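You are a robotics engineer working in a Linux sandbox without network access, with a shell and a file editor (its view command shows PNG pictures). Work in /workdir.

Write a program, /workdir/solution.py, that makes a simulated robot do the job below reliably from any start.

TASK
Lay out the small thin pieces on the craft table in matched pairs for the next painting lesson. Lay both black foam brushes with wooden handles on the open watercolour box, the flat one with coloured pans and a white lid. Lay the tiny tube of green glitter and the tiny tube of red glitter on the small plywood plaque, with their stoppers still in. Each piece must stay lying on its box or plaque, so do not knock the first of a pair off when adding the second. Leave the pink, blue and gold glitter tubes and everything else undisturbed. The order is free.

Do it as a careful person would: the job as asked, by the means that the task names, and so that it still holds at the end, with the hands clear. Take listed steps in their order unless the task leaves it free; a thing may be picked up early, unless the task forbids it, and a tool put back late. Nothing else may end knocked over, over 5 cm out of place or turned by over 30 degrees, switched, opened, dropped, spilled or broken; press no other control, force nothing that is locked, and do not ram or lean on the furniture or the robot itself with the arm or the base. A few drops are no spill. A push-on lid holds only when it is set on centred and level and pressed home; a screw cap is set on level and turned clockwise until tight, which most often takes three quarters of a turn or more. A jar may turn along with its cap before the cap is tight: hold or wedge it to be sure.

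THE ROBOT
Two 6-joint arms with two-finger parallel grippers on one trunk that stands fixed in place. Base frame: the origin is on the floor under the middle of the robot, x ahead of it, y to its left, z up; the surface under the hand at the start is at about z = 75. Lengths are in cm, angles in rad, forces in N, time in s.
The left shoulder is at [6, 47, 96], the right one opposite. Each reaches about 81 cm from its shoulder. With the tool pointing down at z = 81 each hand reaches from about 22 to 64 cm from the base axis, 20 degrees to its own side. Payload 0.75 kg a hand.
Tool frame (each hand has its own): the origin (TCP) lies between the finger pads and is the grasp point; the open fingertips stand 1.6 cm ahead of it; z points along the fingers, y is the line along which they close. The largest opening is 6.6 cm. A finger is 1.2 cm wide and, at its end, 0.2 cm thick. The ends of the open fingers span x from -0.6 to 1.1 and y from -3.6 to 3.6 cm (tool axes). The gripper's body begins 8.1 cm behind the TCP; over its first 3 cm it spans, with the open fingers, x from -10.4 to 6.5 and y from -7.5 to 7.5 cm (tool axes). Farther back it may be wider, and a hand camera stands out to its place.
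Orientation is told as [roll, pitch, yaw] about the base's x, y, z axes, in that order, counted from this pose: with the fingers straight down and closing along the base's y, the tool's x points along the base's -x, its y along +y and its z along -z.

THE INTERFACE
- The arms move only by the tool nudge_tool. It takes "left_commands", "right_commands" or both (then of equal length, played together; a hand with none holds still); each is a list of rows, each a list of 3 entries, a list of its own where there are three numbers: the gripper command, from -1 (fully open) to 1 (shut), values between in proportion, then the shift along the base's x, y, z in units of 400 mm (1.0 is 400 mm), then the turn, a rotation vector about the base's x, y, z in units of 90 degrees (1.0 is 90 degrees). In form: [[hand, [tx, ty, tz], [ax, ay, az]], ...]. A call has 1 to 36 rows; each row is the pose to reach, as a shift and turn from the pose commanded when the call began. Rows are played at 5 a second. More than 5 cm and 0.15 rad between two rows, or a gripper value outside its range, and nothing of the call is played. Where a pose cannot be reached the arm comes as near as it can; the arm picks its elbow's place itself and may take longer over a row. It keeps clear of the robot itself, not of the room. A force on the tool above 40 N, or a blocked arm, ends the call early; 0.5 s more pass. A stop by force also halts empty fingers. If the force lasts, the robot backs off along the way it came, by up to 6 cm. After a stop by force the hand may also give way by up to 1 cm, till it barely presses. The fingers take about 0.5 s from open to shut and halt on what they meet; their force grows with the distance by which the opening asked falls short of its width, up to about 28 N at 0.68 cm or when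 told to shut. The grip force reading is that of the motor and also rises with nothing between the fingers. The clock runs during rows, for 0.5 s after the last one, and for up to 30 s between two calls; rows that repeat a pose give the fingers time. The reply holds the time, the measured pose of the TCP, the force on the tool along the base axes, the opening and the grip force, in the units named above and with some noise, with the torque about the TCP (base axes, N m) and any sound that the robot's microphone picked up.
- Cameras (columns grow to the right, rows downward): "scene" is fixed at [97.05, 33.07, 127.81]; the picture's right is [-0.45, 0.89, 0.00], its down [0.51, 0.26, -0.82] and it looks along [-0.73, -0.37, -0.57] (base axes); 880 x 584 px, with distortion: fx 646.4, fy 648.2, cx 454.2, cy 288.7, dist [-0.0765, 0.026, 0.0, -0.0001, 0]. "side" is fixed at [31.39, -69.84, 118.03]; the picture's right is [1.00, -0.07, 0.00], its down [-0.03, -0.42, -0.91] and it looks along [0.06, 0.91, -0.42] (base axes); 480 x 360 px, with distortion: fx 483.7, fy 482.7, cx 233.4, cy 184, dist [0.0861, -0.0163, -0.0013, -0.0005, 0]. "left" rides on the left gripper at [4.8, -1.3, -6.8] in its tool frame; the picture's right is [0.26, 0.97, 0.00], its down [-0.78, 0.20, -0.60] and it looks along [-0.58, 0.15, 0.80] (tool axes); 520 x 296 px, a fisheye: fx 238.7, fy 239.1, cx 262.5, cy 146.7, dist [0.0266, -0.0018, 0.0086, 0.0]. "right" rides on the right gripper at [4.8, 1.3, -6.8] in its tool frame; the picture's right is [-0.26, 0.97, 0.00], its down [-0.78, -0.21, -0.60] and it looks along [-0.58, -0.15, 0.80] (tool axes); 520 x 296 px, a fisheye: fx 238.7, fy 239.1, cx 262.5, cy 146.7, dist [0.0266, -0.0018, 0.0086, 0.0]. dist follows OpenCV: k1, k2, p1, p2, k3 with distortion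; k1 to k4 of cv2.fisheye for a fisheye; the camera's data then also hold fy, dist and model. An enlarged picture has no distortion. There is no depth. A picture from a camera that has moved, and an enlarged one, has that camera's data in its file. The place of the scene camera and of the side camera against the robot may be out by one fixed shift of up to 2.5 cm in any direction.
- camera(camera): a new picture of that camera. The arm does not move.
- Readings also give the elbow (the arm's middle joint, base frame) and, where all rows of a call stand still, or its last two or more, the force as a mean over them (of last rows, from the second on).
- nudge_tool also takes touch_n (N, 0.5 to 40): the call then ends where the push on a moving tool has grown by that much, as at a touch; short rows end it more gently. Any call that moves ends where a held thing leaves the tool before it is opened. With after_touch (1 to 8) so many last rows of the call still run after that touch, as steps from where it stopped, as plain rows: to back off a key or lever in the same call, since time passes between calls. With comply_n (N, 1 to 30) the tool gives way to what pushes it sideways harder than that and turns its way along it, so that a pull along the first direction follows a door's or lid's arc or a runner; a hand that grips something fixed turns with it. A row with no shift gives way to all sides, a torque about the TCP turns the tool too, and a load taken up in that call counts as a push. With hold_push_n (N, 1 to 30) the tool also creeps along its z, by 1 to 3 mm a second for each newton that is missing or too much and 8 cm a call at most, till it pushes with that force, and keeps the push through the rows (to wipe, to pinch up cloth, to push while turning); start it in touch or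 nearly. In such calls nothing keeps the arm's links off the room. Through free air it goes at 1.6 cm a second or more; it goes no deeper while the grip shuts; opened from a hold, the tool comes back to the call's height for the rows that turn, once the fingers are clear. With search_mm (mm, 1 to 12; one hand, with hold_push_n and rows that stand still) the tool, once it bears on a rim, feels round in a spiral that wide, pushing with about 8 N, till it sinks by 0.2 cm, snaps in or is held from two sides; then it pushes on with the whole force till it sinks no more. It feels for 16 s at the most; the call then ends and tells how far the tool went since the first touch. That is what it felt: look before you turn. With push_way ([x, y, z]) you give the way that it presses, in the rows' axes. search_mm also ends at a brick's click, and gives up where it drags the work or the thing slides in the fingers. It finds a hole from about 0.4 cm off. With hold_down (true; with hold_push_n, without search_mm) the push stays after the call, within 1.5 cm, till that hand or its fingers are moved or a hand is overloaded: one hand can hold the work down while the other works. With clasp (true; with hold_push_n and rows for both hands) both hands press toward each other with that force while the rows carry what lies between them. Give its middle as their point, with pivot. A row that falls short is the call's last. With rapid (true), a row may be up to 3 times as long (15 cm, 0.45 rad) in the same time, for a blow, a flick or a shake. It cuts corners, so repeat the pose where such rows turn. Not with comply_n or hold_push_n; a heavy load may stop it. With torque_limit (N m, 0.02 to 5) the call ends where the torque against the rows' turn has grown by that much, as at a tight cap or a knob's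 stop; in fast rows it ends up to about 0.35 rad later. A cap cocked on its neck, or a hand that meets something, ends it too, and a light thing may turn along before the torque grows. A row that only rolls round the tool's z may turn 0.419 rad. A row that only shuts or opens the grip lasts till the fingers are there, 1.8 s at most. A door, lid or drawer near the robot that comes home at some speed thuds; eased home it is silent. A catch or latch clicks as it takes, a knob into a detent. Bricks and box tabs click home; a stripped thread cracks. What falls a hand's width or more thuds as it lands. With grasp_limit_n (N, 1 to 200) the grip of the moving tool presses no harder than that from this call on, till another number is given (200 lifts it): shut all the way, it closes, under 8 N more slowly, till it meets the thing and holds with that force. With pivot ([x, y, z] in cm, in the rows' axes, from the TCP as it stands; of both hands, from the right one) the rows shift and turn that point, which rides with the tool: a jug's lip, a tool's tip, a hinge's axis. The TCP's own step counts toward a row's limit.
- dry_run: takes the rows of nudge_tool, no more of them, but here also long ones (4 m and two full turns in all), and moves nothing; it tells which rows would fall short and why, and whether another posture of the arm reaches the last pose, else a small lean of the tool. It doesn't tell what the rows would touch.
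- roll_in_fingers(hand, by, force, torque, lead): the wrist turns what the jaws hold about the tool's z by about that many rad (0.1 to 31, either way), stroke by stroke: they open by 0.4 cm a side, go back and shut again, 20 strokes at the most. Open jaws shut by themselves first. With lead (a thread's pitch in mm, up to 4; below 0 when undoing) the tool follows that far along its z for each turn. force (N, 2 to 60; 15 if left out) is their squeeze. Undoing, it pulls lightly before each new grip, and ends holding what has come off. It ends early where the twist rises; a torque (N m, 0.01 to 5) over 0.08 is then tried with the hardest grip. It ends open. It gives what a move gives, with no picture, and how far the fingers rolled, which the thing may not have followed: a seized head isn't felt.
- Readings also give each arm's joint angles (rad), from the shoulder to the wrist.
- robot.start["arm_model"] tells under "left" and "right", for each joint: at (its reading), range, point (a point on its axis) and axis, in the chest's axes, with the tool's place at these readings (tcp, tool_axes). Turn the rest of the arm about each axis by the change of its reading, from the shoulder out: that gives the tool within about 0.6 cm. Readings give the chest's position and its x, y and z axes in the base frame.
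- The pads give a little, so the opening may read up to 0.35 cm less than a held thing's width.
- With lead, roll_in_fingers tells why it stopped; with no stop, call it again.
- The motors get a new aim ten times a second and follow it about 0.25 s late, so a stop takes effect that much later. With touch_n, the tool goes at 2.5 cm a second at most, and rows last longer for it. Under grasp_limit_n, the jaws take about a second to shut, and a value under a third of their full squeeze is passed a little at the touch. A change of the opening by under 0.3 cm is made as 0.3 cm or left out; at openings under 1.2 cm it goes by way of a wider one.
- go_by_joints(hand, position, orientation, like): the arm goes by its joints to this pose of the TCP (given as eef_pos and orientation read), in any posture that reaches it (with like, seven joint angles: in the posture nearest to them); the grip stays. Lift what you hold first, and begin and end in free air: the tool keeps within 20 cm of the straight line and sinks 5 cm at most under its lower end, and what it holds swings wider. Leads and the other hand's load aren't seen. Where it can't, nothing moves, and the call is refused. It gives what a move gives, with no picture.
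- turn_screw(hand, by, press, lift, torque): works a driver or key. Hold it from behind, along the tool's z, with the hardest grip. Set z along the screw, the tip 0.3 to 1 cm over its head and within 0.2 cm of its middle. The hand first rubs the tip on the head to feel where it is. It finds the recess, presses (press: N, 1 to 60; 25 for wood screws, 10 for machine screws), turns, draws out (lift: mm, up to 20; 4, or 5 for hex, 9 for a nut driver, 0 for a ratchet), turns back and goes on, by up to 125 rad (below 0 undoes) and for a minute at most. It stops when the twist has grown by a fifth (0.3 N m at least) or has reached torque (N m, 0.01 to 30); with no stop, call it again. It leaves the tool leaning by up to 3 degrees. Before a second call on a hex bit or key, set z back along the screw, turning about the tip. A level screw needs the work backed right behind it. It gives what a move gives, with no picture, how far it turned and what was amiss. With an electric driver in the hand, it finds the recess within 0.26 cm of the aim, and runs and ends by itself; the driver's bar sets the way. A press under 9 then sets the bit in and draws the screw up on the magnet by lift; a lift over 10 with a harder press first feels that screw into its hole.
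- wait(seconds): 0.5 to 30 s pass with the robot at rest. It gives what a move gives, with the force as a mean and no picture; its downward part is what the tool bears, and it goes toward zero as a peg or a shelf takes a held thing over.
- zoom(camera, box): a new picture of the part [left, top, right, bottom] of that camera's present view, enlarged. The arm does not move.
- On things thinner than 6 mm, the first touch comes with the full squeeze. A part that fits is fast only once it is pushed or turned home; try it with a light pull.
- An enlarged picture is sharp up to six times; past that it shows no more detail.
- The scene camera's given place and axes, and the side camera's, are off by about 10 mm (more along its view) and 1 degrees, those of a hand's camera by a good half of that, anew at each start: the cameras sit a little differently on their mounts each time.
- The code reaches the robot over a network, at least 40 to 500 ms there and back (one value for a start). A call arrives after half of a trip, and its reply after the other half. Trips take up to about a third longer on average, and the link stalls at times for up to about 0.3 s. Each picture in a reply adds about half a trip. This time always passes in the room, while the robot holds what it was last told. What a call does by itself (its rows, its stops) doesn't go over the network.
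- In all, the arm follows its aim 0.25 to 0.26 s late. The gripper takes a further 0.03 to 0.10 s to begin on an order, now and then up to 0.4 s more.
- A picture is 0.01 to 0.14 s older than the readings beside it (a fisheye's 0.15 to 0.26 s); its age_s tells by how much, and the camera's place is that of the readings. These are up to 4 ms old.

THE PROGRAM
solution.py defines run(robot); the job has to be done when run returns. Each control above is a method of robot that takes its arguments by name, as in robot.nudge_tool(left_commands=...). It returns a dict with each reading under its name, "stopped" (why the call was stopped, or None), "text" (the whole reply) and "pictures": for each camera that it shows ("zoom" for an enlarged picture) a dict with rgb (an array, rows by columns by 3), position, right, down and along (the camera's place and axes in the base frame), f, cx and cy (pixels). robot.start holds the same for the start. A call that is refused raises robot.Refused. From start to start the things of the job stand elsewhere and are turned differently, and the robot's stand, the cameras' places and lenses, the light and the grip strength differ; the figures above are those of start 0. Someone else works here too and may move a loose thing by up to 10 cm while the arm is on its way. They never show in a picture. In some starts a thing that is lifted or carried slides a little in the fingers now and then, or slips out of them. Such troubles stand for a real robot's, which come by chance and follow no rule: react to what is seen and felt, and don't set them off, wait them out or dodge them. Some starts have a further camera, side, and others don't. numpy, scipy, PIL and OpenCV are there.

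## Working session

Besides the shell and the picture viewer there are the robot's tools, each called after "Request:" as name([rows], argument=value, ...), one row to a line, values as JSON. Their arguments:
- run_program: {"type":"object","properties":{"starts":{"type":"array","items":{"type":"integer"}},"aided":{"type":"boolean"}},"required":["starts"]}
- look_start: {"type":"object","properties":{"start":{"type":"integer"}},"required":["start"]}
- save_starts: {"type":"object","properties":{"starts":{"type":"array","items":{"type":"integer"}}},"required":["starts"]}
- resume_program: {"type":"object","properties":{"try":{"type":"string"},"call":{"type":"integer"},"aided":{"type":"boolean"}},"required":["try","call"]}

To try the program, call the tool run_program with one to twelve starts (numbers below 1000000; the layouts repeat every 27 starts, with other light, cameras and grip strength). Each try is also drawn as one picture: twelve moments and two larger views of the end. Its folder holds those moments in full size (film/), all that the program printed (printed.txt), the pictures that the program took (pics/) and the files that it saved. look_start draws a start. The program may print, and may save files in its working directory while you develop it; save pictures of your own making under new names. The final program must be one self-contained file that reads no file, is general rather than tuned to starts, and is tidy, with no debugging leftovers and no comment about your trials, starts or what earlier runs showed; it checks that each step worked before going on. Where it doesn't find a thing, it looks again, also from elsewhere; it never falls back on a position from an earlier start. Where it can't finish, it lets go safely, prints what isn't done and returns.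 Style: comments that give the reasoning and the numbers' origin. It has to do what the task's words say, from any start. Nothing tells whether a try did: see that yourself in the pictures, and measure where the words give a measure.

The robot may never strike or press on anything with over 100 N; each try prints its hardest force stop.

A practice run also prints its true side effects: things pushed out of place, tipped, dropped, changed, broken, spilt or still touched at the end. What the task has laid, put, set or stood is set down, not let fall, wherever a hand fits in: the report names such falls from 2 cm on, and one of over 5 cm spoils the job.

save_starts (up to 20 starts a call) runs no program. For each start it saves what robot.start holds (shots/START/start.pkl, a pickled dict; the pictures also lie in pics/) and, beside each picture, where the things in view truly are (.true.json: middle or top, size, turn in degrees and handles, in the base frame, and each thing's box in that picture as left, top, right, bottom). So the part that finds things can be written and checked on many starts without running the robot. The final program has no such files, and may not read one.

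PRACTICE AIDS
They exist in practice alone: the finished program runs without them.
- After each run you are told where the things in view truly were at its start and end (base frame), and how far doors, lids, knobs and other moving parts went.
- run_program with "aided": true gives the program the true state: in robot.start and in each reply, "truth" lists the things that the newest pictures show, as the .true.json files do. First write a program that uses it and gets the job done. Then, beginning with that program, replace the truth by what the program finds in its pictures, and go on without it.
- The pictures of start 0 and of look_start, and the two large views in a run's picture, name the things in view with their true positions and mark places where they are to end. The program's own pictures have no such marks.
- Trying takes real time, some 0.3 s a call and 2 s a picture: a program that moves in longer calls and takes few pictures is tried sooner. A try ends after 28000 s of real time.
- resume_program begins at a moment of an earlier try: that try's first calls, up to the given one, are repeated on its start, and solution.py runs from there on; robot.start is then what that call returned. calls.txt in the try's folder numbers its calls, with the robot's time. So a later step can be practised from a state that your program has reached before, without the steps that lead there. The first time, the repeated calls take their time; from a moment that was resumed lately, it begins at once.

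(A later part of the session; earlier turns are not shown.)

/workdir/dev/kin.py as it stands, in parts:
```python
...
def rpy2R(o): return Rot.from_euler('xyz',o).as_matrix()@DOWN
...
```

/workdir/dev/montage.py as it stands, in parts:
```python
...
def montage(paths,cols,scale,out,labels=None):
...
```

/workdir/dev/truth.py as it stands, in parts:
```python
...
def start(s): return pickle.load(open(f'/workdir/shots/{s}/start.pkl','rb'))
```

View /workdir/view/m1.png

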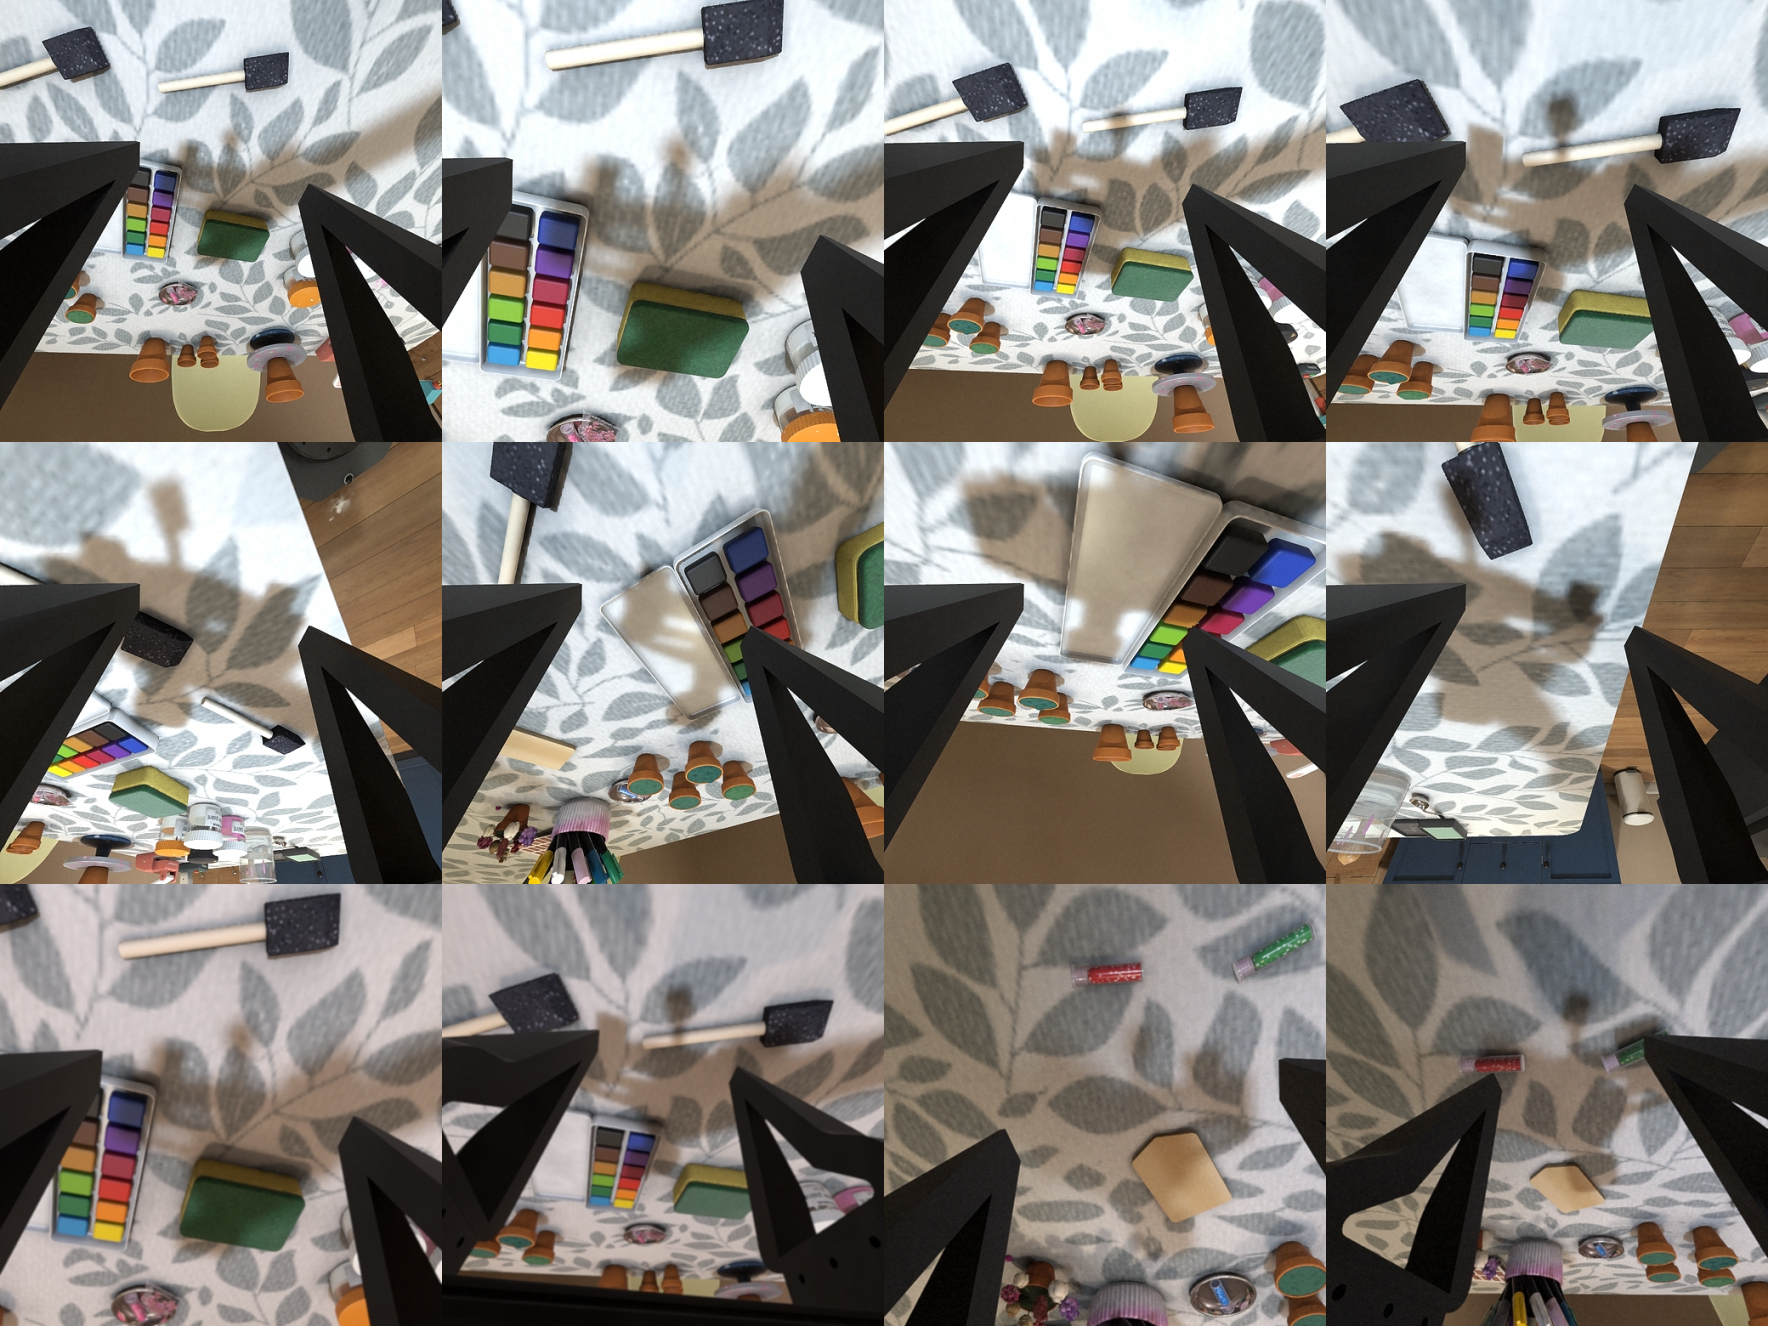

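```bash
cd /workdir; cat > dev/geo.py <<'E'
import numpy as np, cv2
from scipy.spatial.transform import Rotation as Rot
from scipy.optimize import least_squares
TABLE=75.0
class View:
    def __init__(s,p):
        s.rgb=p['rgb']; s.C=np.array(p['position'],float)
        s.R=Rot.from_matrix(np.array([p['right'],p['down'],p['along']]).T).as_matrix()
        s.C0,s.R0=s.C.copy(),s.R.copy()
        s.f=np.array([p['f'],p.get('fy',p['f'])]); s.c=np.array([p['cx'],p['cy']])
        s.model=p.get('model'); s.k=p.get('dist')
    def project(s,X):
        c=(X-s.C)@s.R; z=np.maximum(c[...,2:],1e-3); u=c[...,:2]/z
        r2=(u*u).sum(-1,keepdims=True)
        if s.model=='fisheye':
            r=np.sqrt(r2)+1e-9; t=np.arctan(r); t2=t*t; k=s.k
            u=u/r*t*(1+t2*(k[0]+t2*(k[1]+t2*(k[2]+t2*k[3]))))
        elif s.model:
            k=s.k; r2=np.minimum(r2,1.5); u=u*(1+r2*(k[0]+r2*k[1]))
        return u*s.f+s.c
    def top(s,lo,hi,res,z=TABLE):
        xs=np.arange(lo[0],hi[0],res); ys=np.arange(lo[1],hi[1],res)
        X=np.dstack([*np.meshgrid(xs,ys,indexing='ij'),np.full((len(xs),len(ys)),z)])
        u=s.project(X).astype(np.float32); h,w=s.rgb.shape[:2]
        ok=(u[...,0]>0)&(u[...,0]<w-1)&(u[...,1]>0)&(u[...,1]<h-1)
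        return cv2.remap(s.rgb,u[...,0],u[...,1],cv2.INTER_LINEAR),ok,X
def ground(C,R,rays,z=TABLE):
    d=rays@R.T; return C+d*((z-C[2])/d[:,2:])
def features(v,res=0.08,hand=True):
    h=v.C[2]-TABLE
    lo,hi=np.array([15,-45.]),np.array([80,45.])
    if hand:
        lo=np.maximum(lo,v.C[:2]-2.6*h); hi=np.minimum(hi,v.C[:2]+2.6*h)
    im,ok,X=v.top(lo,hi,res)
    if hand: ok&=np.linalg.norm(X-v.C,axis=2)<2.8*h
    g=cv2.cvtColor(im,cv2.COLOR_RGB2GRAY).astype(np.float32)
    ok&=g>0.3*np.percentile(g[ok],80)
    ok=cv2.erode(ok.astype(np.uint8),np.ones((9,9),np.uint8))
    L=np.log(g+10); w=ok.astype(np.float32)
    m=cv2.GaussianBlur(L*w,(0,0),1.5/res)/(cv2.GaussianBlur(w,(0,0),1.5/res)+1e-6)
    n=np.clip(128+(L-m)*w*300,0,255).astype(np.uint8)
    kp,des=cv2.SIFT_create(3000,contrastThreshold=0.02,enable_precise_upscale=True).detectAndCompute(n,ok)
    P=np.array([[lo[0]+k.pt[1]*res,lo[1]+k.pt[0]*res,TABLE] for k in kp])
    r=(P-v.C)@v.R; v.rays=r/np.linalg.norm(r,axis=1)[:,None]; v.des=des; v.n=n; v.size=np.array([k.size*res for k in kp])
def match(a,b,rad=7):
    A=ground(a.C,a.R,a.rays)[:,:2];B=ground(b.C,b.R,b.rays)[:,:2]
    D=np.linalg.norm(A[:,None]-B[None],axis=2)<rad
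    ms=cv2.BFMatcher().knnMatch(a.des,b.des,2,mask=D.astype(np.uint8))
    ij=np.array([(m[0].queryIdx,m[0].trainIdx) for m in ms if len(m)==2 and m[0].distance<0.8*m[1].distance]).reshape(-1,2)
    if len(ij)<10: return ij[:0]
    H,inl=cv2.findHomography(A[ij[:,0]],B[ij[:,1]],cv2.USAC_MAGSAC,0.2)
    return ij[inl.ravel()>0] if H is not None else ij[:0]
E
cat > dev/t1.py <<'E'
import sys,pickle,time; sys.path.insert(0,'dev')
from geo import *; from montage import *
np.set_printoptions(precision=2,suppress=True,linewidth=200)
for run in ('004_start0','004_start27','004_start54'):
    st,LOG=pickle.load(open(f'runs/{run}/log.pkl','rb'))
    V=[View(st['pictures']['scene'])]+[View(l[3]['pictures']['zoom']) for l in LOG if l[0]=='zoom' and l[1]!='tips']
    t=time.time()
    for i,v in enumerate(V): features(v,hand=i>0)
    print(time.time()-t,[len(v.rays) for v in V])
    M={(i,j):match(V[i],V[j]) for i in range(len(V)) for j in range(i)}
    print([len(M[i,0]) for i in range(1,len(V))],[len(M[i,i-1]) for i in range(1,len(V))])
    M={k:m[np.random.permutation(len(m))[:60]] for k,m in M.items() if len(m)>=15}
    def poses(x): return [(v.C0+p[:3],Rot.from_rotvec(p[3:]).as_matrix()@v.R0) for v,p in zip(V,x.reshape(-1,6))]
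    def res(x):
        P=poses(x); o=[(x.reshape(-1,6)/np.array([[2,2,2,.02,.02,.02]]+[[1,1,1,.06,.06,.06]]*(len(V)-1))).ravel()]
        for (i,j),m in M.items():
            A=ground(*P[i],V[i].rays[m[:,0]]);B=ground(*P[j],V[j].rays[m[:,1]])
            sc=((P[i][0][2]-TABLE)/(V[i].C0[2]-TABLE)+(P[j][0][2]-TABLE)/(V[j].C0[2]-TABLE))/2
            o.append(((A-B)[:,:2]/0.08/sc).ravel())
        return np.concatenate(o)
    r=least_squares(res,np.zeros(6*len(V)),x_scale=np.tile([1,1,1,.05,.05,.05],len(V))); r=least_squares(res,r.x,loss='soft_l1',x_scale=np.tile([1,1,1,.05,.05,.05],len(V)))
    print('rms',np.sqrt(np.mean(r.fun**2))*0.08)
    sd=np.sqrt(np.diag(np.linalg.inv(r.jac.T@r.jac))).reshape(-1,6)
    for v,p,s in zip(V,r.x.reshape(-1,6),sd): print(v.C0,p[:3],np.degrees(p[3:]),np.degrees(s[3:]))
    if run=='004_start0': montage([cv2.cvtColor(v.n,8) for v in V[:6]],3,0.5,'view/m1.png')
E
python3 dev/t1.py
```

```text
4.230389833450317 [2943, 2960, 2936, 1429, 1718, 1978, 800, 981, 2963, 2950, 2027, 1465, 2835, 1046, 1216]
[141, 114, 60, 95, 135, 30, 29, 199, 203, 144, 63, 119, 39, 31] [141, 524, 72, 108, 30, 51, 0, 0, 651, 510, 56, 55, 69, 0]
rms 0.12530368561755093
[ 97.05  33.07 127.81] [-0.13 -1.16  0.51] [-0.1   0.86 -0.56] [0.02 0.02 0.65]
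[ 35.29  16.65 101.91] [ 0.41  0.47 -0.47] [ 3.25 -1.36 -3.04] [0.05 0.04 0.65]
[33.3  13.03 95.68] [ 0.41  0.48 -0.49] [ 3.1  -1.53 -3.51] [0.03 0.03 0.65]
[33.19 12.87 89.53] [ 0.34  0.47 -0.43] [ 2.91 -1.37 -3.93] [0.04 0.03 0.65]
[29.36  0.23 89.23] [-0.12  0.75 -0.53] [ 2.39 -1.53 -3.67] [0.03 0.04 0.65]
[43.46 10.72 93.14] [ 0.41 -0.24 -0.4 ] [ 3.07 -1.98 -2.5 ] [0.02 0.03 0.65]
[42.78  3.21 87.27] [ 0.48  0.28 -0.09] [ 3.59 -1.65 -2.69] [0.06 0.07 0.65]
[34.09 21.09 89.43] [-0.63  0.8  -0.43] [ 2.16 -0.4  -4.44] [0.09 0.1  0.65]
[ 35.15 -16.96 103.  ] [-0.08 -0.55  0.02] [-2.37 -0.13  2.86] [0.05 0.05 0.65]
[ 33.35 -12.88  95.41] [-0.1  -0.57  0.01] [-2.33 -0.26  3.23] [0.03 0.03 0.65]
[ 33.39 -12.73  89.4 ] [-0.15 -0.58 -0.02] [-2.23 -0.19  3.48] [0.03 0.03 0.65]
[27.89 -6.91 89.07] [ 0.36 -0.52  0.05] [-2.1  -0.52  3.34] [0.02 0.03 0.65]
[45.28 -3.65 92.69] [-0.63 -0.08 -0.21] [-2.71 -0.28  2.61] [0.04 0.04 0.65]
[43.01 -3.04 85.77] [-0.16 -0.37 -0.1 ] [-2.93 -0.62  2.43] [0.03 0.04 0.65]
[ 34.41 -20.95  89.31] [-0.63  0.08 -0.31] [-2.61  0.36  3.79] [0.14 0.13 0.65]
3.6037440299987793 [2956, 1354, 1254, 911, 861, 1066, 498, 681, 2973, 2955, 1891, 1380, 2529, 925, 1139]
[93, 59, 22, 27, 89, 29, 20, 194, 171, 155, 55, 64, 55, 38] [93, 231, 139, 9, 24, 22, 0, 0, 480, 356, 44, 34, 66, 0]
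rms 0.1861127045864889
[ 71.18 -35.89 148.37] [-1.09  4.01 -3.98] [ 0.49  0.1  -0.52] [0.05 0.05 0.66]
[ 35.26  16.5  101.63] [-0.03 -0.1   0.57] [ 2.38 -1.97 -2.41] [0.06 0.05 0.66]
[33.18 12.9  95.44] [0.06 0.17 0.78] [ 2.14 -2.1  -2.93] [0.05 0.04 0.66]
[33.15 12.79 89.54] [-0.04  0.16  0.9 ] [ 2.   -2.   -3.39] [0.07 0.04 0.66]
[29.35 -0.11 88.99] [-0.15  0.29  0.85] [ 2.09 -2.49 -3.19] [0.06 0.08 0.66]
[43.47 10.65 92.8 ] [-0.13  0.09  0.87] [ 2.08 -1.77 -1.95] [0.03 0.05 0.66]
[42.73  3.13 86.96] [-0.75  0.38  0.96] [ 2.46 -2.04 -2.71] [0.2  0.26 0.68]
[34.21 20.83 89.29] [-0.31 -0.54  0.81] [ 2.87 -1.22 -4.09] [0.12 0.15 0.67]
[ 35.07 -16.71 103.6 ] [ 0.47 -0.11 -0.29] [-2.7   0.53  2.34] [0.07 0.05 0.66]
[ 33.23 -12.94  95.4 ] [ 0.58 -0.37  0.01] [-2.74  0.57  2.74] [0.04 0.04 0.66]
[ 33.21 -12.86  89.46] [ 0.51 -0.34  0.11] [-2.54  0.53  3.02] [0.03 0.03 0.66]
[27.67 -7.14 89.07] [ 1.32 -0.36  0.18] [-2.8  -0.23  2.57] [0.03 0.03 0.66]
[45.17 -3.74 92.84] [-0.55 -0.05 -0.2 ] [-2.32  0.3   2.27] [0.06 0.04 0.66]
[42.73 -3.16 85.57] [-0.04 -0.37  0.13] [-2.97  0.08  1.85] [0.04 0.04 0.66]
[ 34.19 -21.    89.26] [-0.23  0.78 -0.04] [-1.81  0.69  3.37] [0.15 0.16 0.67]
3.779320001602173 [2954, 2310, 2061, 1195, 1209, 1552, 659, 960, 2977, 2947, 1648, 1259, 2045, 660, 1094]
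[207, 110, 32, 65, 96, 13, 33, 261, 223, 133, 63, 149, 22, 53] [207, 275, 91, 64, 26, 4, 0, 0, 428, 349, 68, 68, 44, 0]
rms 0.23297716871439497
[ 94.06  24.9  137.12] [-2.23  0.01 -1.31] [ 0.72 -0.48  1.65] [0.03 0.03 0.7 ]
[ 35.01  16.84 103.11] [-0.38  0.07  0.23] [ 2.5  -1.63 -0.55] [0.06 0.06 0.7 ]
[33.32 12.82 95.46] [-0.05  0.08  0.31] [ 2.39 -1.72 -1.03] [0.05 0.05 0.7 ]
[33.28 12.8  89.51] [-0.15  0.05  0.35] [ 2.12 -1.51 -1.5 ] [0.06 0.05 0.7 ]
[29.44  0.08 88.97] [ 0.16 -0.19  0.1 ] [ 1.94 -2.25 -1.48] [0.04 0.04 0.7 ]
[43.66 10.62 92.85] [0.02 0.26 0.34] [ 2.42 -1.58  0.15] [0.03 0.05 0.7 ]
[42.75  3.11 86.93] [ 0.59  5.56 -3.87] [ 2.11 -8.19 -9.85] [0.57 0.72 1.21]
[34.22 21.01 89.17] [-0.5  -0.43  0.13] [ 2.54 -1.14 -2.48] [0.14 0.15 0.7 ]
[ 35.15 -16.84 103.41] [ 0.14 -0.4   0.22] [-2.96 -0.4   4.47] [0.06 0.05 0.7 ]
[ 33.38 -12.9   95.46] [ 0.17 -0.61  0.21] [-2.93 -0.48  4.83] [0.04 0.04 0.7 ]
[ 33.3  -12.8   89.59] [ 0.06 -0.58  0.21] [-2.8  -0.42  5.15] [0.03 0.03 0.7 ]
[27.73 -6.85 89.02] [ 0.64 -1.57  0.2 ] [-2.39 -1.15  4.56] [0.03 0.05 0.7 ]
[45.24 -3.82 92.71] [-0.52  0.9  -0.22] [-3.11 -0.12  4.63] [0.05 0.04 0.7 ]
[42.83 -3.1  86.  ] [-0.29 -0.01 -0.16] [-3.34 -0.56  3.43] [0.04 0.05 0.7 ]
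[ 34.16 -21.02  89.2 ] [ 0.63  1.02 -0.21] [-2.76  0.49  5.69] [0.09 0.16 0.7 ]
```

```bash
cd /workdir; cat > dev/t2.py <<'E'
import sys,pickle,time; sys.path.insert(0,'dev')
from geo import *; from montage import *; from kin import rpy2R
np.set_printoptions(precision=2,suppress=True,linewidth=200)
ims=[]
for run in ('004_start0','004_start27','004_start54'):
    st,LOG=pickle.load(open(f'runs/{run}/log.pkl','rb'))
    for hand in ('left','right'):
        p=[l[3]['pictures']['zoom'] for l in LOG if l[0]=='zoom' and l[1]=='tips' and l[2]['camera']==hand][0]
        v=View(p); s=View(st['pictures'][hand]); Rt=rpy2R(st[hand+'_orientation']); ct=Rt.T@(s.C-st[hand+'_eef_pos']); v.C=ct; v.R=Rt.T@s.R
        g=cv2.cvtColor(v.rgb,7); m=(g<75).astype(np.uint8); n,lab,stt,_=cv2.connectedComponentsWithStats(m)
        im=(255*(v.rgb[...,::-1]/255.)**0.5).astype(np.uint8).copy()
        out=[]
        for i in range(1,n):
            if stt[i,4]>1500 and (stt[i,0]==0 or stt[i,0]+stt[i,2]==520):
                c=max(cv2.findContours((lab==i).astype(np.uint8),0,1)[0],key=len); a=cv2.approxPolyDP(c,1.5,True)[:,0]
                out+=[tuple(map(int,x)) for x in a if 3<x[0]<516 and x[1]<516]
                for x in a: cv2.circle(im,tuple(x),2,(0,0,255),-1)
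        u=v.project(np.array([[x,y,1.6] for y in(-3.3,3.3) for x in(.6,-.6)]))
        for x in u: cv2.circle(im,tuple(x.astype(int)),3,(0,255,0),-1)
        print(run,hand,ct,out,u.round().tolist()); ims.append(im)
montage(ims,3,1,'view/m1.png')
E
python3 dev/t2.py
```

```text
004_start0 left [ 4.79 -1.19 -6.74] [(51, 296), (51, 367), (52, 293), (54, 289), (56, 290), (57, 310), (56, 286), (59, 283), (94, 289), (99, 292), (97, 316), (95, 318), (59, 311), (56, 318), (63, 317), (97, 324), (99, 327), (98, 344), (101, 324), (99, 314), (102, 308), (104, 287), (101, 281), (105, 273), (107, 248), (103, 244), (81, 239), (82, 188), (444, 277), (422, 318), (452, 278)] [[98.0, 234.0], [95.0, 290.0], [426.0, 312.0], [402.0, 357.0]]
004_start0 right [ 4.75  1.28 -6.81] [(453, 219), (454, 268), (465, 217), (117, 299), (110, 301), (33, 455), (39, 451), (137, 337)] [[103.0, 309.0], [128.0, 354.0], [429.0, 231.0], [433.0, 287.0]]
004_start27 left [ 4.81 -1.33 -6.61] [(5, 48), (10, 52), (15, 52), (30, 47), (42, 39), (43, 30), (31, 0), (119, 197), (96, 196), (60, 345), (64, 344), (64, 408), (67, 332), (79, 310), (84, 308), (110, 314), (112, 317), (111, 331), (114, 316), (112, 305), (117, 286), (115, 273), (118, 269), (121, 243), (116, 234), (119, 222), (415, 273), (397, 308), (427, 468), (425, 471), (413, 476), (427, 475), (477, 392), (478, 389), (505, 416), (510, 425), (515, 426), (428, 277)] [[104.0, 239.0], [100.0, 295.0], [433.0, 318.0], [408.0, 363.0]]
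004_start27 right [ 4.76  1.25 -6.77] [(467, 206), (465, 207), (466, 255), (142, 288), (128, 293), (70, 428), (71, 430), (136, 480), (138, 486), (146, 492), (144, 495), (145, 504), (150, 504), (144, 501), (146, 498), (149, 497), (151, 499), (157, 496), (170, 503), (168, 507), (165, 506), (159, 511), (167, 514), (171, 510), (169, 507), (171, 502), (176, 504), (176, 509), (180, 512), (218, 514), (222, 513), (220, 510), (226, 503), (228, 508), (228, 502), (223, 497), (219, 497), (219, 493), (212, 491), (217, 485), (215, 484), (209, 490), (209, 493), (205, 494), (200, 492), (193, 484), (192, 476), (197, 467), (201, 468), (203, 466), (200, 465), (199, 455), (204, 450), (207, 452), (211, 451), (210, 449), (192, 440), (170, 436), (152, 439), (148, 436), (143, 436), (160, 325)] [[105.0, 311.0], [129.0, 356.0], [432.0, 233.0], [435.0, 288.0]]
004_start54 left [ 4.79 -1.22 -6.73] [(24, 49), (40, 44), (53, 34), (53, 24), (48, 16), (43, 0), (109, 215), (101, 213), (68, 334), (70, 335), (68, 401), (70, 399), (73, 325), (86, 301), (110, 305), (117, 310), (115, 329), (113, 331), (79, 325), (77, 329), (112, 336), (114, 339), (112, 356), (104, 358), (77, 353), (74, 365), (75, 375), (77, 358), (105, 362), (108, 364), (106, 382), (76, 377), (74, 383), (81, 382), (104, 386), (107, 389), (107, 400), (111, 389), (110, 377), (114, 361), (112, 354), (117, 335), (115, 327), (120, 310), (118, 298), (123, 279), (121, 267), (124, 263), (127, 247), (127, 235), (109, 228), (429, 297), (410, 333), (422, 404), (435, 464), (429, 470), (432, 469), (436, 473), (500, 431), (501, 429), (438, 299)] [[99.0, 235.0], [96.0, 290.0], [427.0, 313.0], [402.0, 358.0]]
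004_start54 right [ 4.75  1.27 -6.8 ] [(448, 262), (449, 306), (484, 268), (479, 264), (479, 261), (478, 265), (457, 261), (133, 333), (126, 335), (49, 503), (49, 508), (130, 494), (133, 489), (134, 493), (144, 500), (140, 501), (139, 506), (145, 503), (146, 505), (148, 503), (157, 503), (165, 508), (165, 511), (158, 514), (162, 514), (164, 512), (166, 508), (171, 510), (187, 509), (198, 500), (201, 501), (202, 508), (205, 499), (205, 503), (209, 505), (213, 503), (214, 498), (211, 500), (208, 498), (212, 491), (203, 500), (196, 500), (188, 488), (190, 477), (196, 473), (195, 458), (199, 454), (204, 457), (202, 454), (185, 445), (169, 442), (147, 446), (139, 440), (151, 366)] [[104.0, 311.0], [129.0, 356.0], [430.0, 233.0], [434.0, 288.0]]
```

View /workdir/view/m1.png

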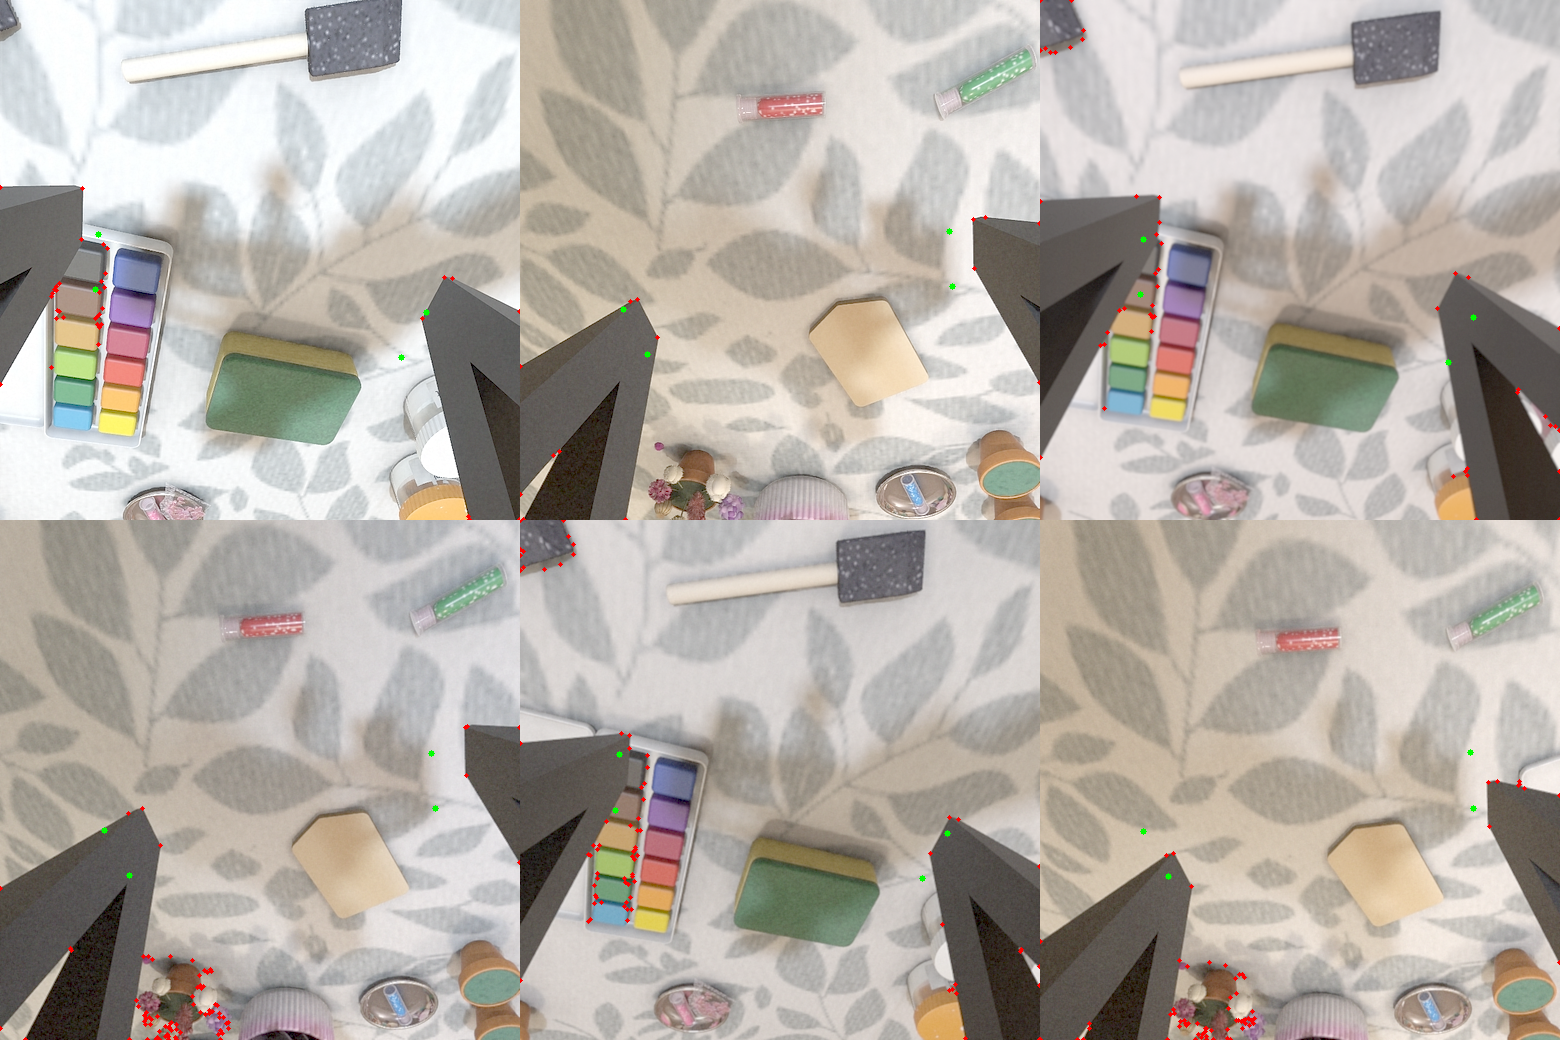

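```bash
cd /workdir; cat > dev/t3.py <<'E'
import sys,pickle,time; sys.path.insert(0,'dev')
from geo import *; from montage import *; from kin import rpy2R; from truth import start
from scipy.optimize import minimize
from scipy.ndimage import map_coordinates
np.set_printoptions(precision=2,suppress=True,linewidth=200)
V=[]
for s in range(40):
    st=start(s)
    for hand in ('left','right'):
        v=View(st['pictures'][hand]); Rt=rpy2R(st[hand+'_orientation']); v.C=Rt.T@(v.C-st[hand+'_eef_pos']); v.R=Rt.T@v.R; v.C0=v.C.copy()
        g=cv2.cvtColor(v.rgb,7).astype(np.float32); w=np.percentile(g,75); v.g=np.clip(g/w,0.15,0.7); v.hand=hand; V.append(v)
def edges(P):
    h,a,b,c,d=P; E=[]
    for s in(-1,1):
        A=np.array([h,s*3.3,1.6]);B=np.array([-h,s*3.3,1.6]);A2=np.array([h,s*3.5,1.6])
        mid=np.array([0,s*3.5,0.5])
        for p,q,n,t0 in((A,B,8,.15),(A2,A2+2.5*np.array([a,s*b,-1]),8,.05),(B,B+2.5*np.array([-c,s*d,-1]),6,.1)):
            for t in np.linspace(t0,.85,n): E.append((p+(q-p)*t,q-p,mid))
    return [np.array(x) for x in zip(*E)]
def score(v,E,offs,w):
    X,T,M=E; X=X[None]-offs[:,None]; u=v.project(X); t=v.project(X+T*1e-3)-u; n=t[...,::-1]*[1,-1]; n/=np.linalg.norm(n,axis=-1,keepdims=True)
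    n*=np.sign(((u-v.project(M[None]-offs[:,None]))*n).sum(-1,keepdims=True))
    f=lambda u: map_coordinates(v.g,[u[...,1],u[...,0]],order=1,mode='nearest')
    return sum(f(u+n*w*k)-f(u-n*w*k) for k in (.4,1)).mean(1)/2
def grid(r,n): a=np.linspace(-r,r,n); return np.stack(np.meshgrid(a,a,a),-1).reshape(-1,3)
def fit(v,E,o=None):
    st=[(2.1,15,6),(.4,7,3),(.15,7,1.5),(.05,5,1.5)]
    if o is None: o=np.zeros(3)
    else: st=st[2:]
    for r,n,w in st:
        G=o+grid(r,n); s=score(v,E,G,w); o=G[s.argmax()]
    return o,s.max()
P=np.array([.55,.25,.35,.15,0.])
O=[fit(v,edges(P))[0] for v in V]
for it in range(8):
    def c(P): E=edges(P); return -np.mean([score(v,E,o[None],1.5 if it>1 else 4)[0] for v,o in zip(V,O)])
    r=minimize(c,P,method='Nelder-Mead',options=dict(maxfev=150,initial_simplex=np.vstack([P,P+np.eye(5)*.05]))); P=r.x
    F=[fit(v,edges(P),o if it not in(2,) else None) for v,o in zip(V,O)]; O=[f[0] for f in F]; print(P,r.fun)
O=np.array(O); print(np.sort([f[1] for f in F])[:10])
for k in(0,1): print(O[k::2].mean(0),O[k::2].std(0),np.abs(O[k::2]).max(0))
print(np.mean([v.C0 for v in V[::2]],0),np.mean([v.C0 for v in V[1::2]],0))
pickle.dump((P,O),open('dev/fing.pkl','wb'))
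ims=[]
for v,o in list(zip(V,O))[:9]:
    im=cv2.resize((255*(v.rgb[...,::-1]/255.)**.6).astype(np.uint8),None,fx=1.2,fy=1.2)
    for u in v.project(edges(P)[0]-o): cv2.circle(im,tuple(((u+.5)*1.2-.5).round().astype(int)),1,(0,0,255),-1)
    ims.append(im)
montage(ims,3,1,'view/m1.png')
E
time python3 dev/t3.py
```

```text
[0.53 0.23 0.41 0.25 0.08] -0.4119570255279541
[0.53 0.22 0.43 0.27 0.09] -0.42065611481666565
[0.52 0.21 0.43 0.28 0.09] -0.3214751183986664
[0.52 0.21 0.43 0.29 0.1 ] -0.3249184191226959
[0.51 0.21 0.44 0.3  0.1 ] -0.32771557569503784
[0.51 0.21 0.44 0.31 0.1 ] -0.32925423979759216
[0.51 0.21 0.44 0.31 0.1 ] -0.3301931321620941
[0.5  0.21 0.45 0.32 0.1 ] -0.3315034806728363
[0.22 0.24 0.25 0.25 0.26 0.26 0.26 0.27 0.28 0.28]
[-0.45  0.16 -0.01] [0.46 0.36 0.53] [1.12 1.09 1.38]
[-0.43 -0.05  0.24] [0.4  0.39 0.46] [1.42 0.93 1.07]
[ 4.75 -1.26 -6.72] [ 4.76  1.26 -6.78]
real	0m31.908s
user	0m30.236s
sys	0m1.669s
```

View /workdir/view/m1.png

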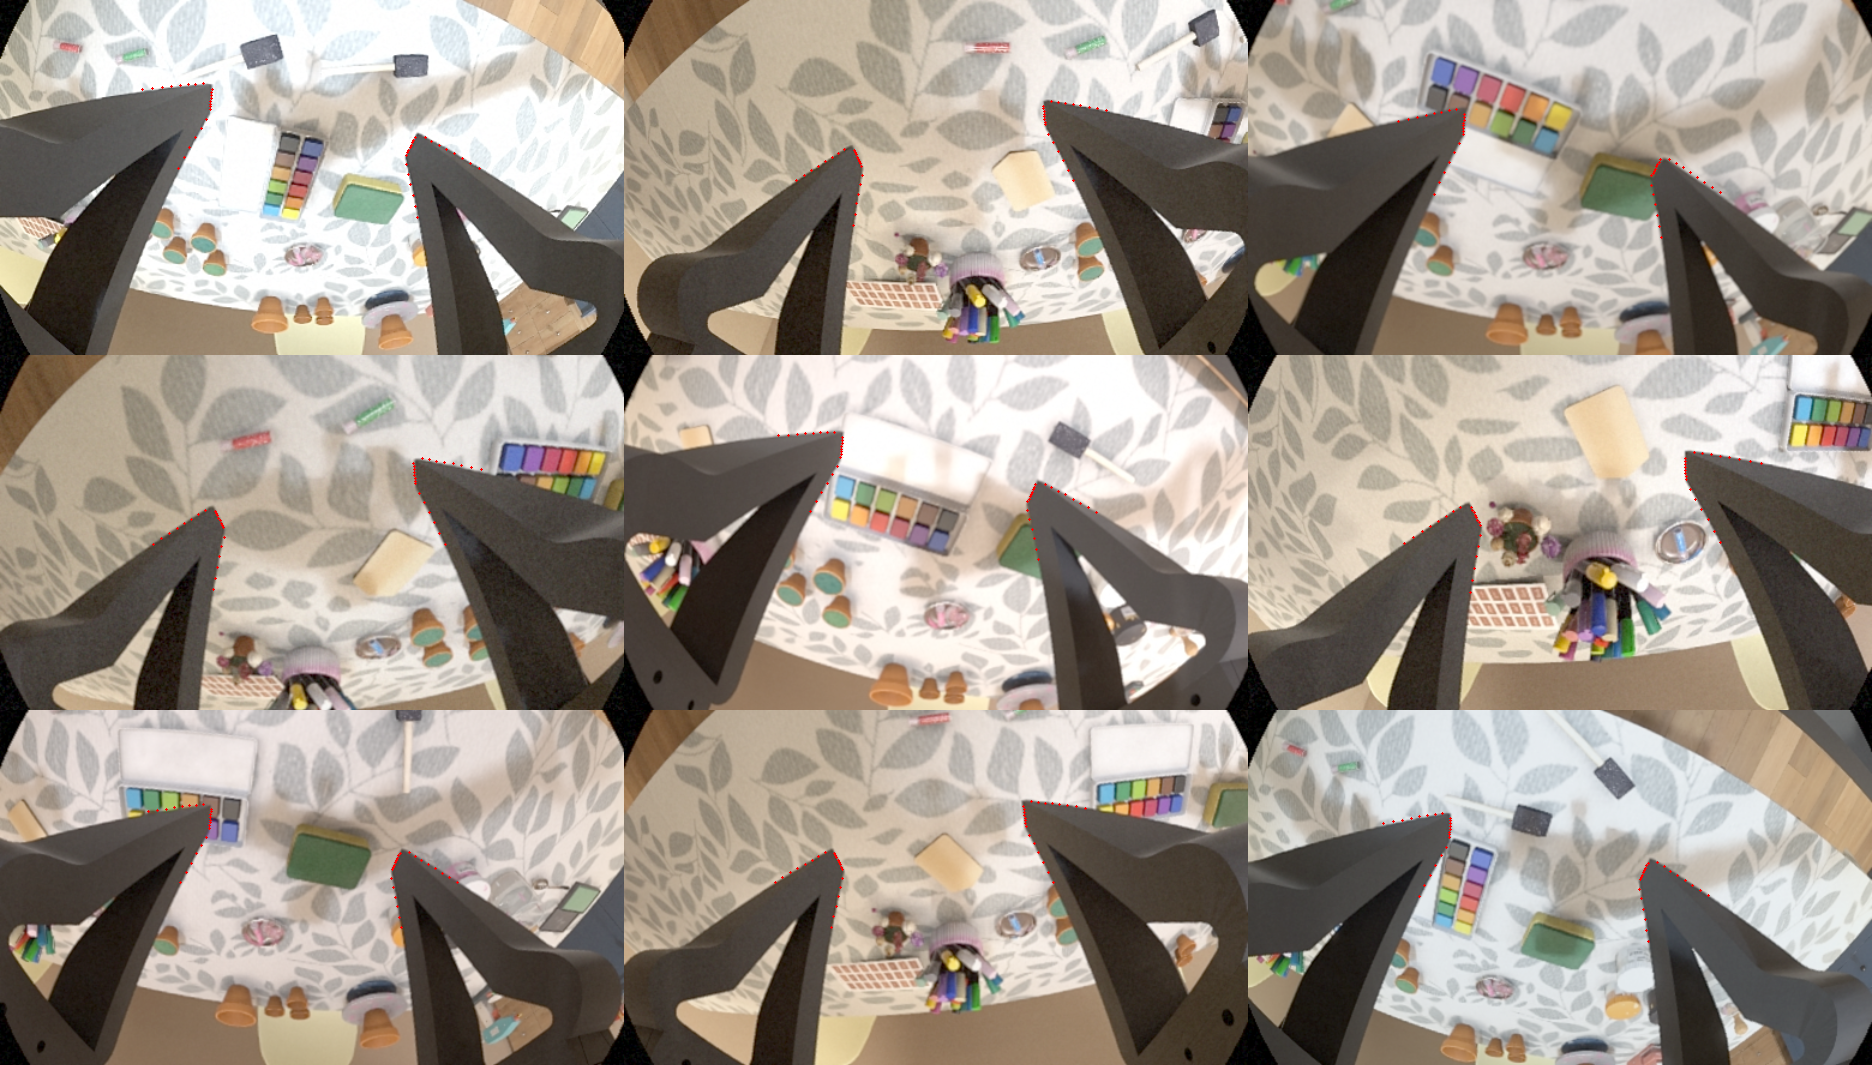

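```bash
cd /workdir; python3 - <<'E'
s=open('dev/t3.py').read()
a=s.index('def edges'); b=s.index('def score')
s=s[:a]+'''def edges(P):
    h,al,a,b,c=P; E=[]; e=np.array([np.cos(al),0,-np.sin(al)])
    for s in(-1,1):
        M=np.array([.5,s*3.3,1.45]);A=M+h*e;B=M-h*e;A2=A+[0,s*.2,0]
        mid=np.array([0.2,s*3.5,0.5])
        for p,q,n,t0 in((A,B,8,.15),(A2,A2+3*np.array([a,s*b,-1]),8,.05),(B,B+4*np.array([-c,0,-1]),6,.1)):
            for t in np.linspace(t0,.85,n): E.append((p+(q-p)*t,q-p,mid))
    return [np.array(x) for x in zip(*E)]
'''+s[b:]
s=s.replace('P=np.array([.55,.25,.35,.15,0.])','P=np.array([.6,.26,.1,.4,.27])').replace('range(8)','range(12)').replace('print(P,r.fun)','print(P.round(3).tolist(),r.fun)')
open('dev/t3.py','w').write(s)
E
python3 dev/t3.py | tail -7
python3 - <<'E'
import sys; sys.path.insert(0,'/workdir/dev')
from geo import *; from montage import *; from truth import start
ims=[]
for s in (6,22,3,19,10,15):
    v=View(start(s)['pictures']['scene']); im=(255*(v.rgb[...,::-1]/255.)**.5).astype(np.uint8).copy()
    for z,col in((82.5,(0,0,255)),):
        for x in (14,18,22):
            u=v.project(np.array([[x,y,z] for y in np.arange(-60,61,2.)])); cv2.polylines(im,[u.astype(np.int32)],False,col,1)
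    for y in(-47,47):
        u=v.project(np.array([[6,y,z] for z in (82.5,96)])); cv2.polylines(im,[u.astype(np.int32)],False,(0,255,0),1)
    ims.append(im[:400])
montage(ims,2,1,'/workdir/view/m1.png')
E
```

```text
[0.337, 0.073, 0.188, 0.471, 0.313] -0.28154343366622925
[0.339, 0.073, 0.188, 0.474, 0.313] -0.28187990188598633
[0.341, 0.071, 0.187, 0.479, 0.31] -0.2823314070701599
[0.2  0.21 0.21 0.22 0.22 0.23 0.23 0.23 0.23 0.24]
[-0.12  0.15 -0.17] [0.45 0.35 0.54] [0.98 1.09 1.58]
[-0.11 -0.05  0.07] [0.41 0.39 0.47] [1.09 0.93 0.92]
[ 4.75 -1.26 -6.72] [ 4.76  1.26 -6.78]
```

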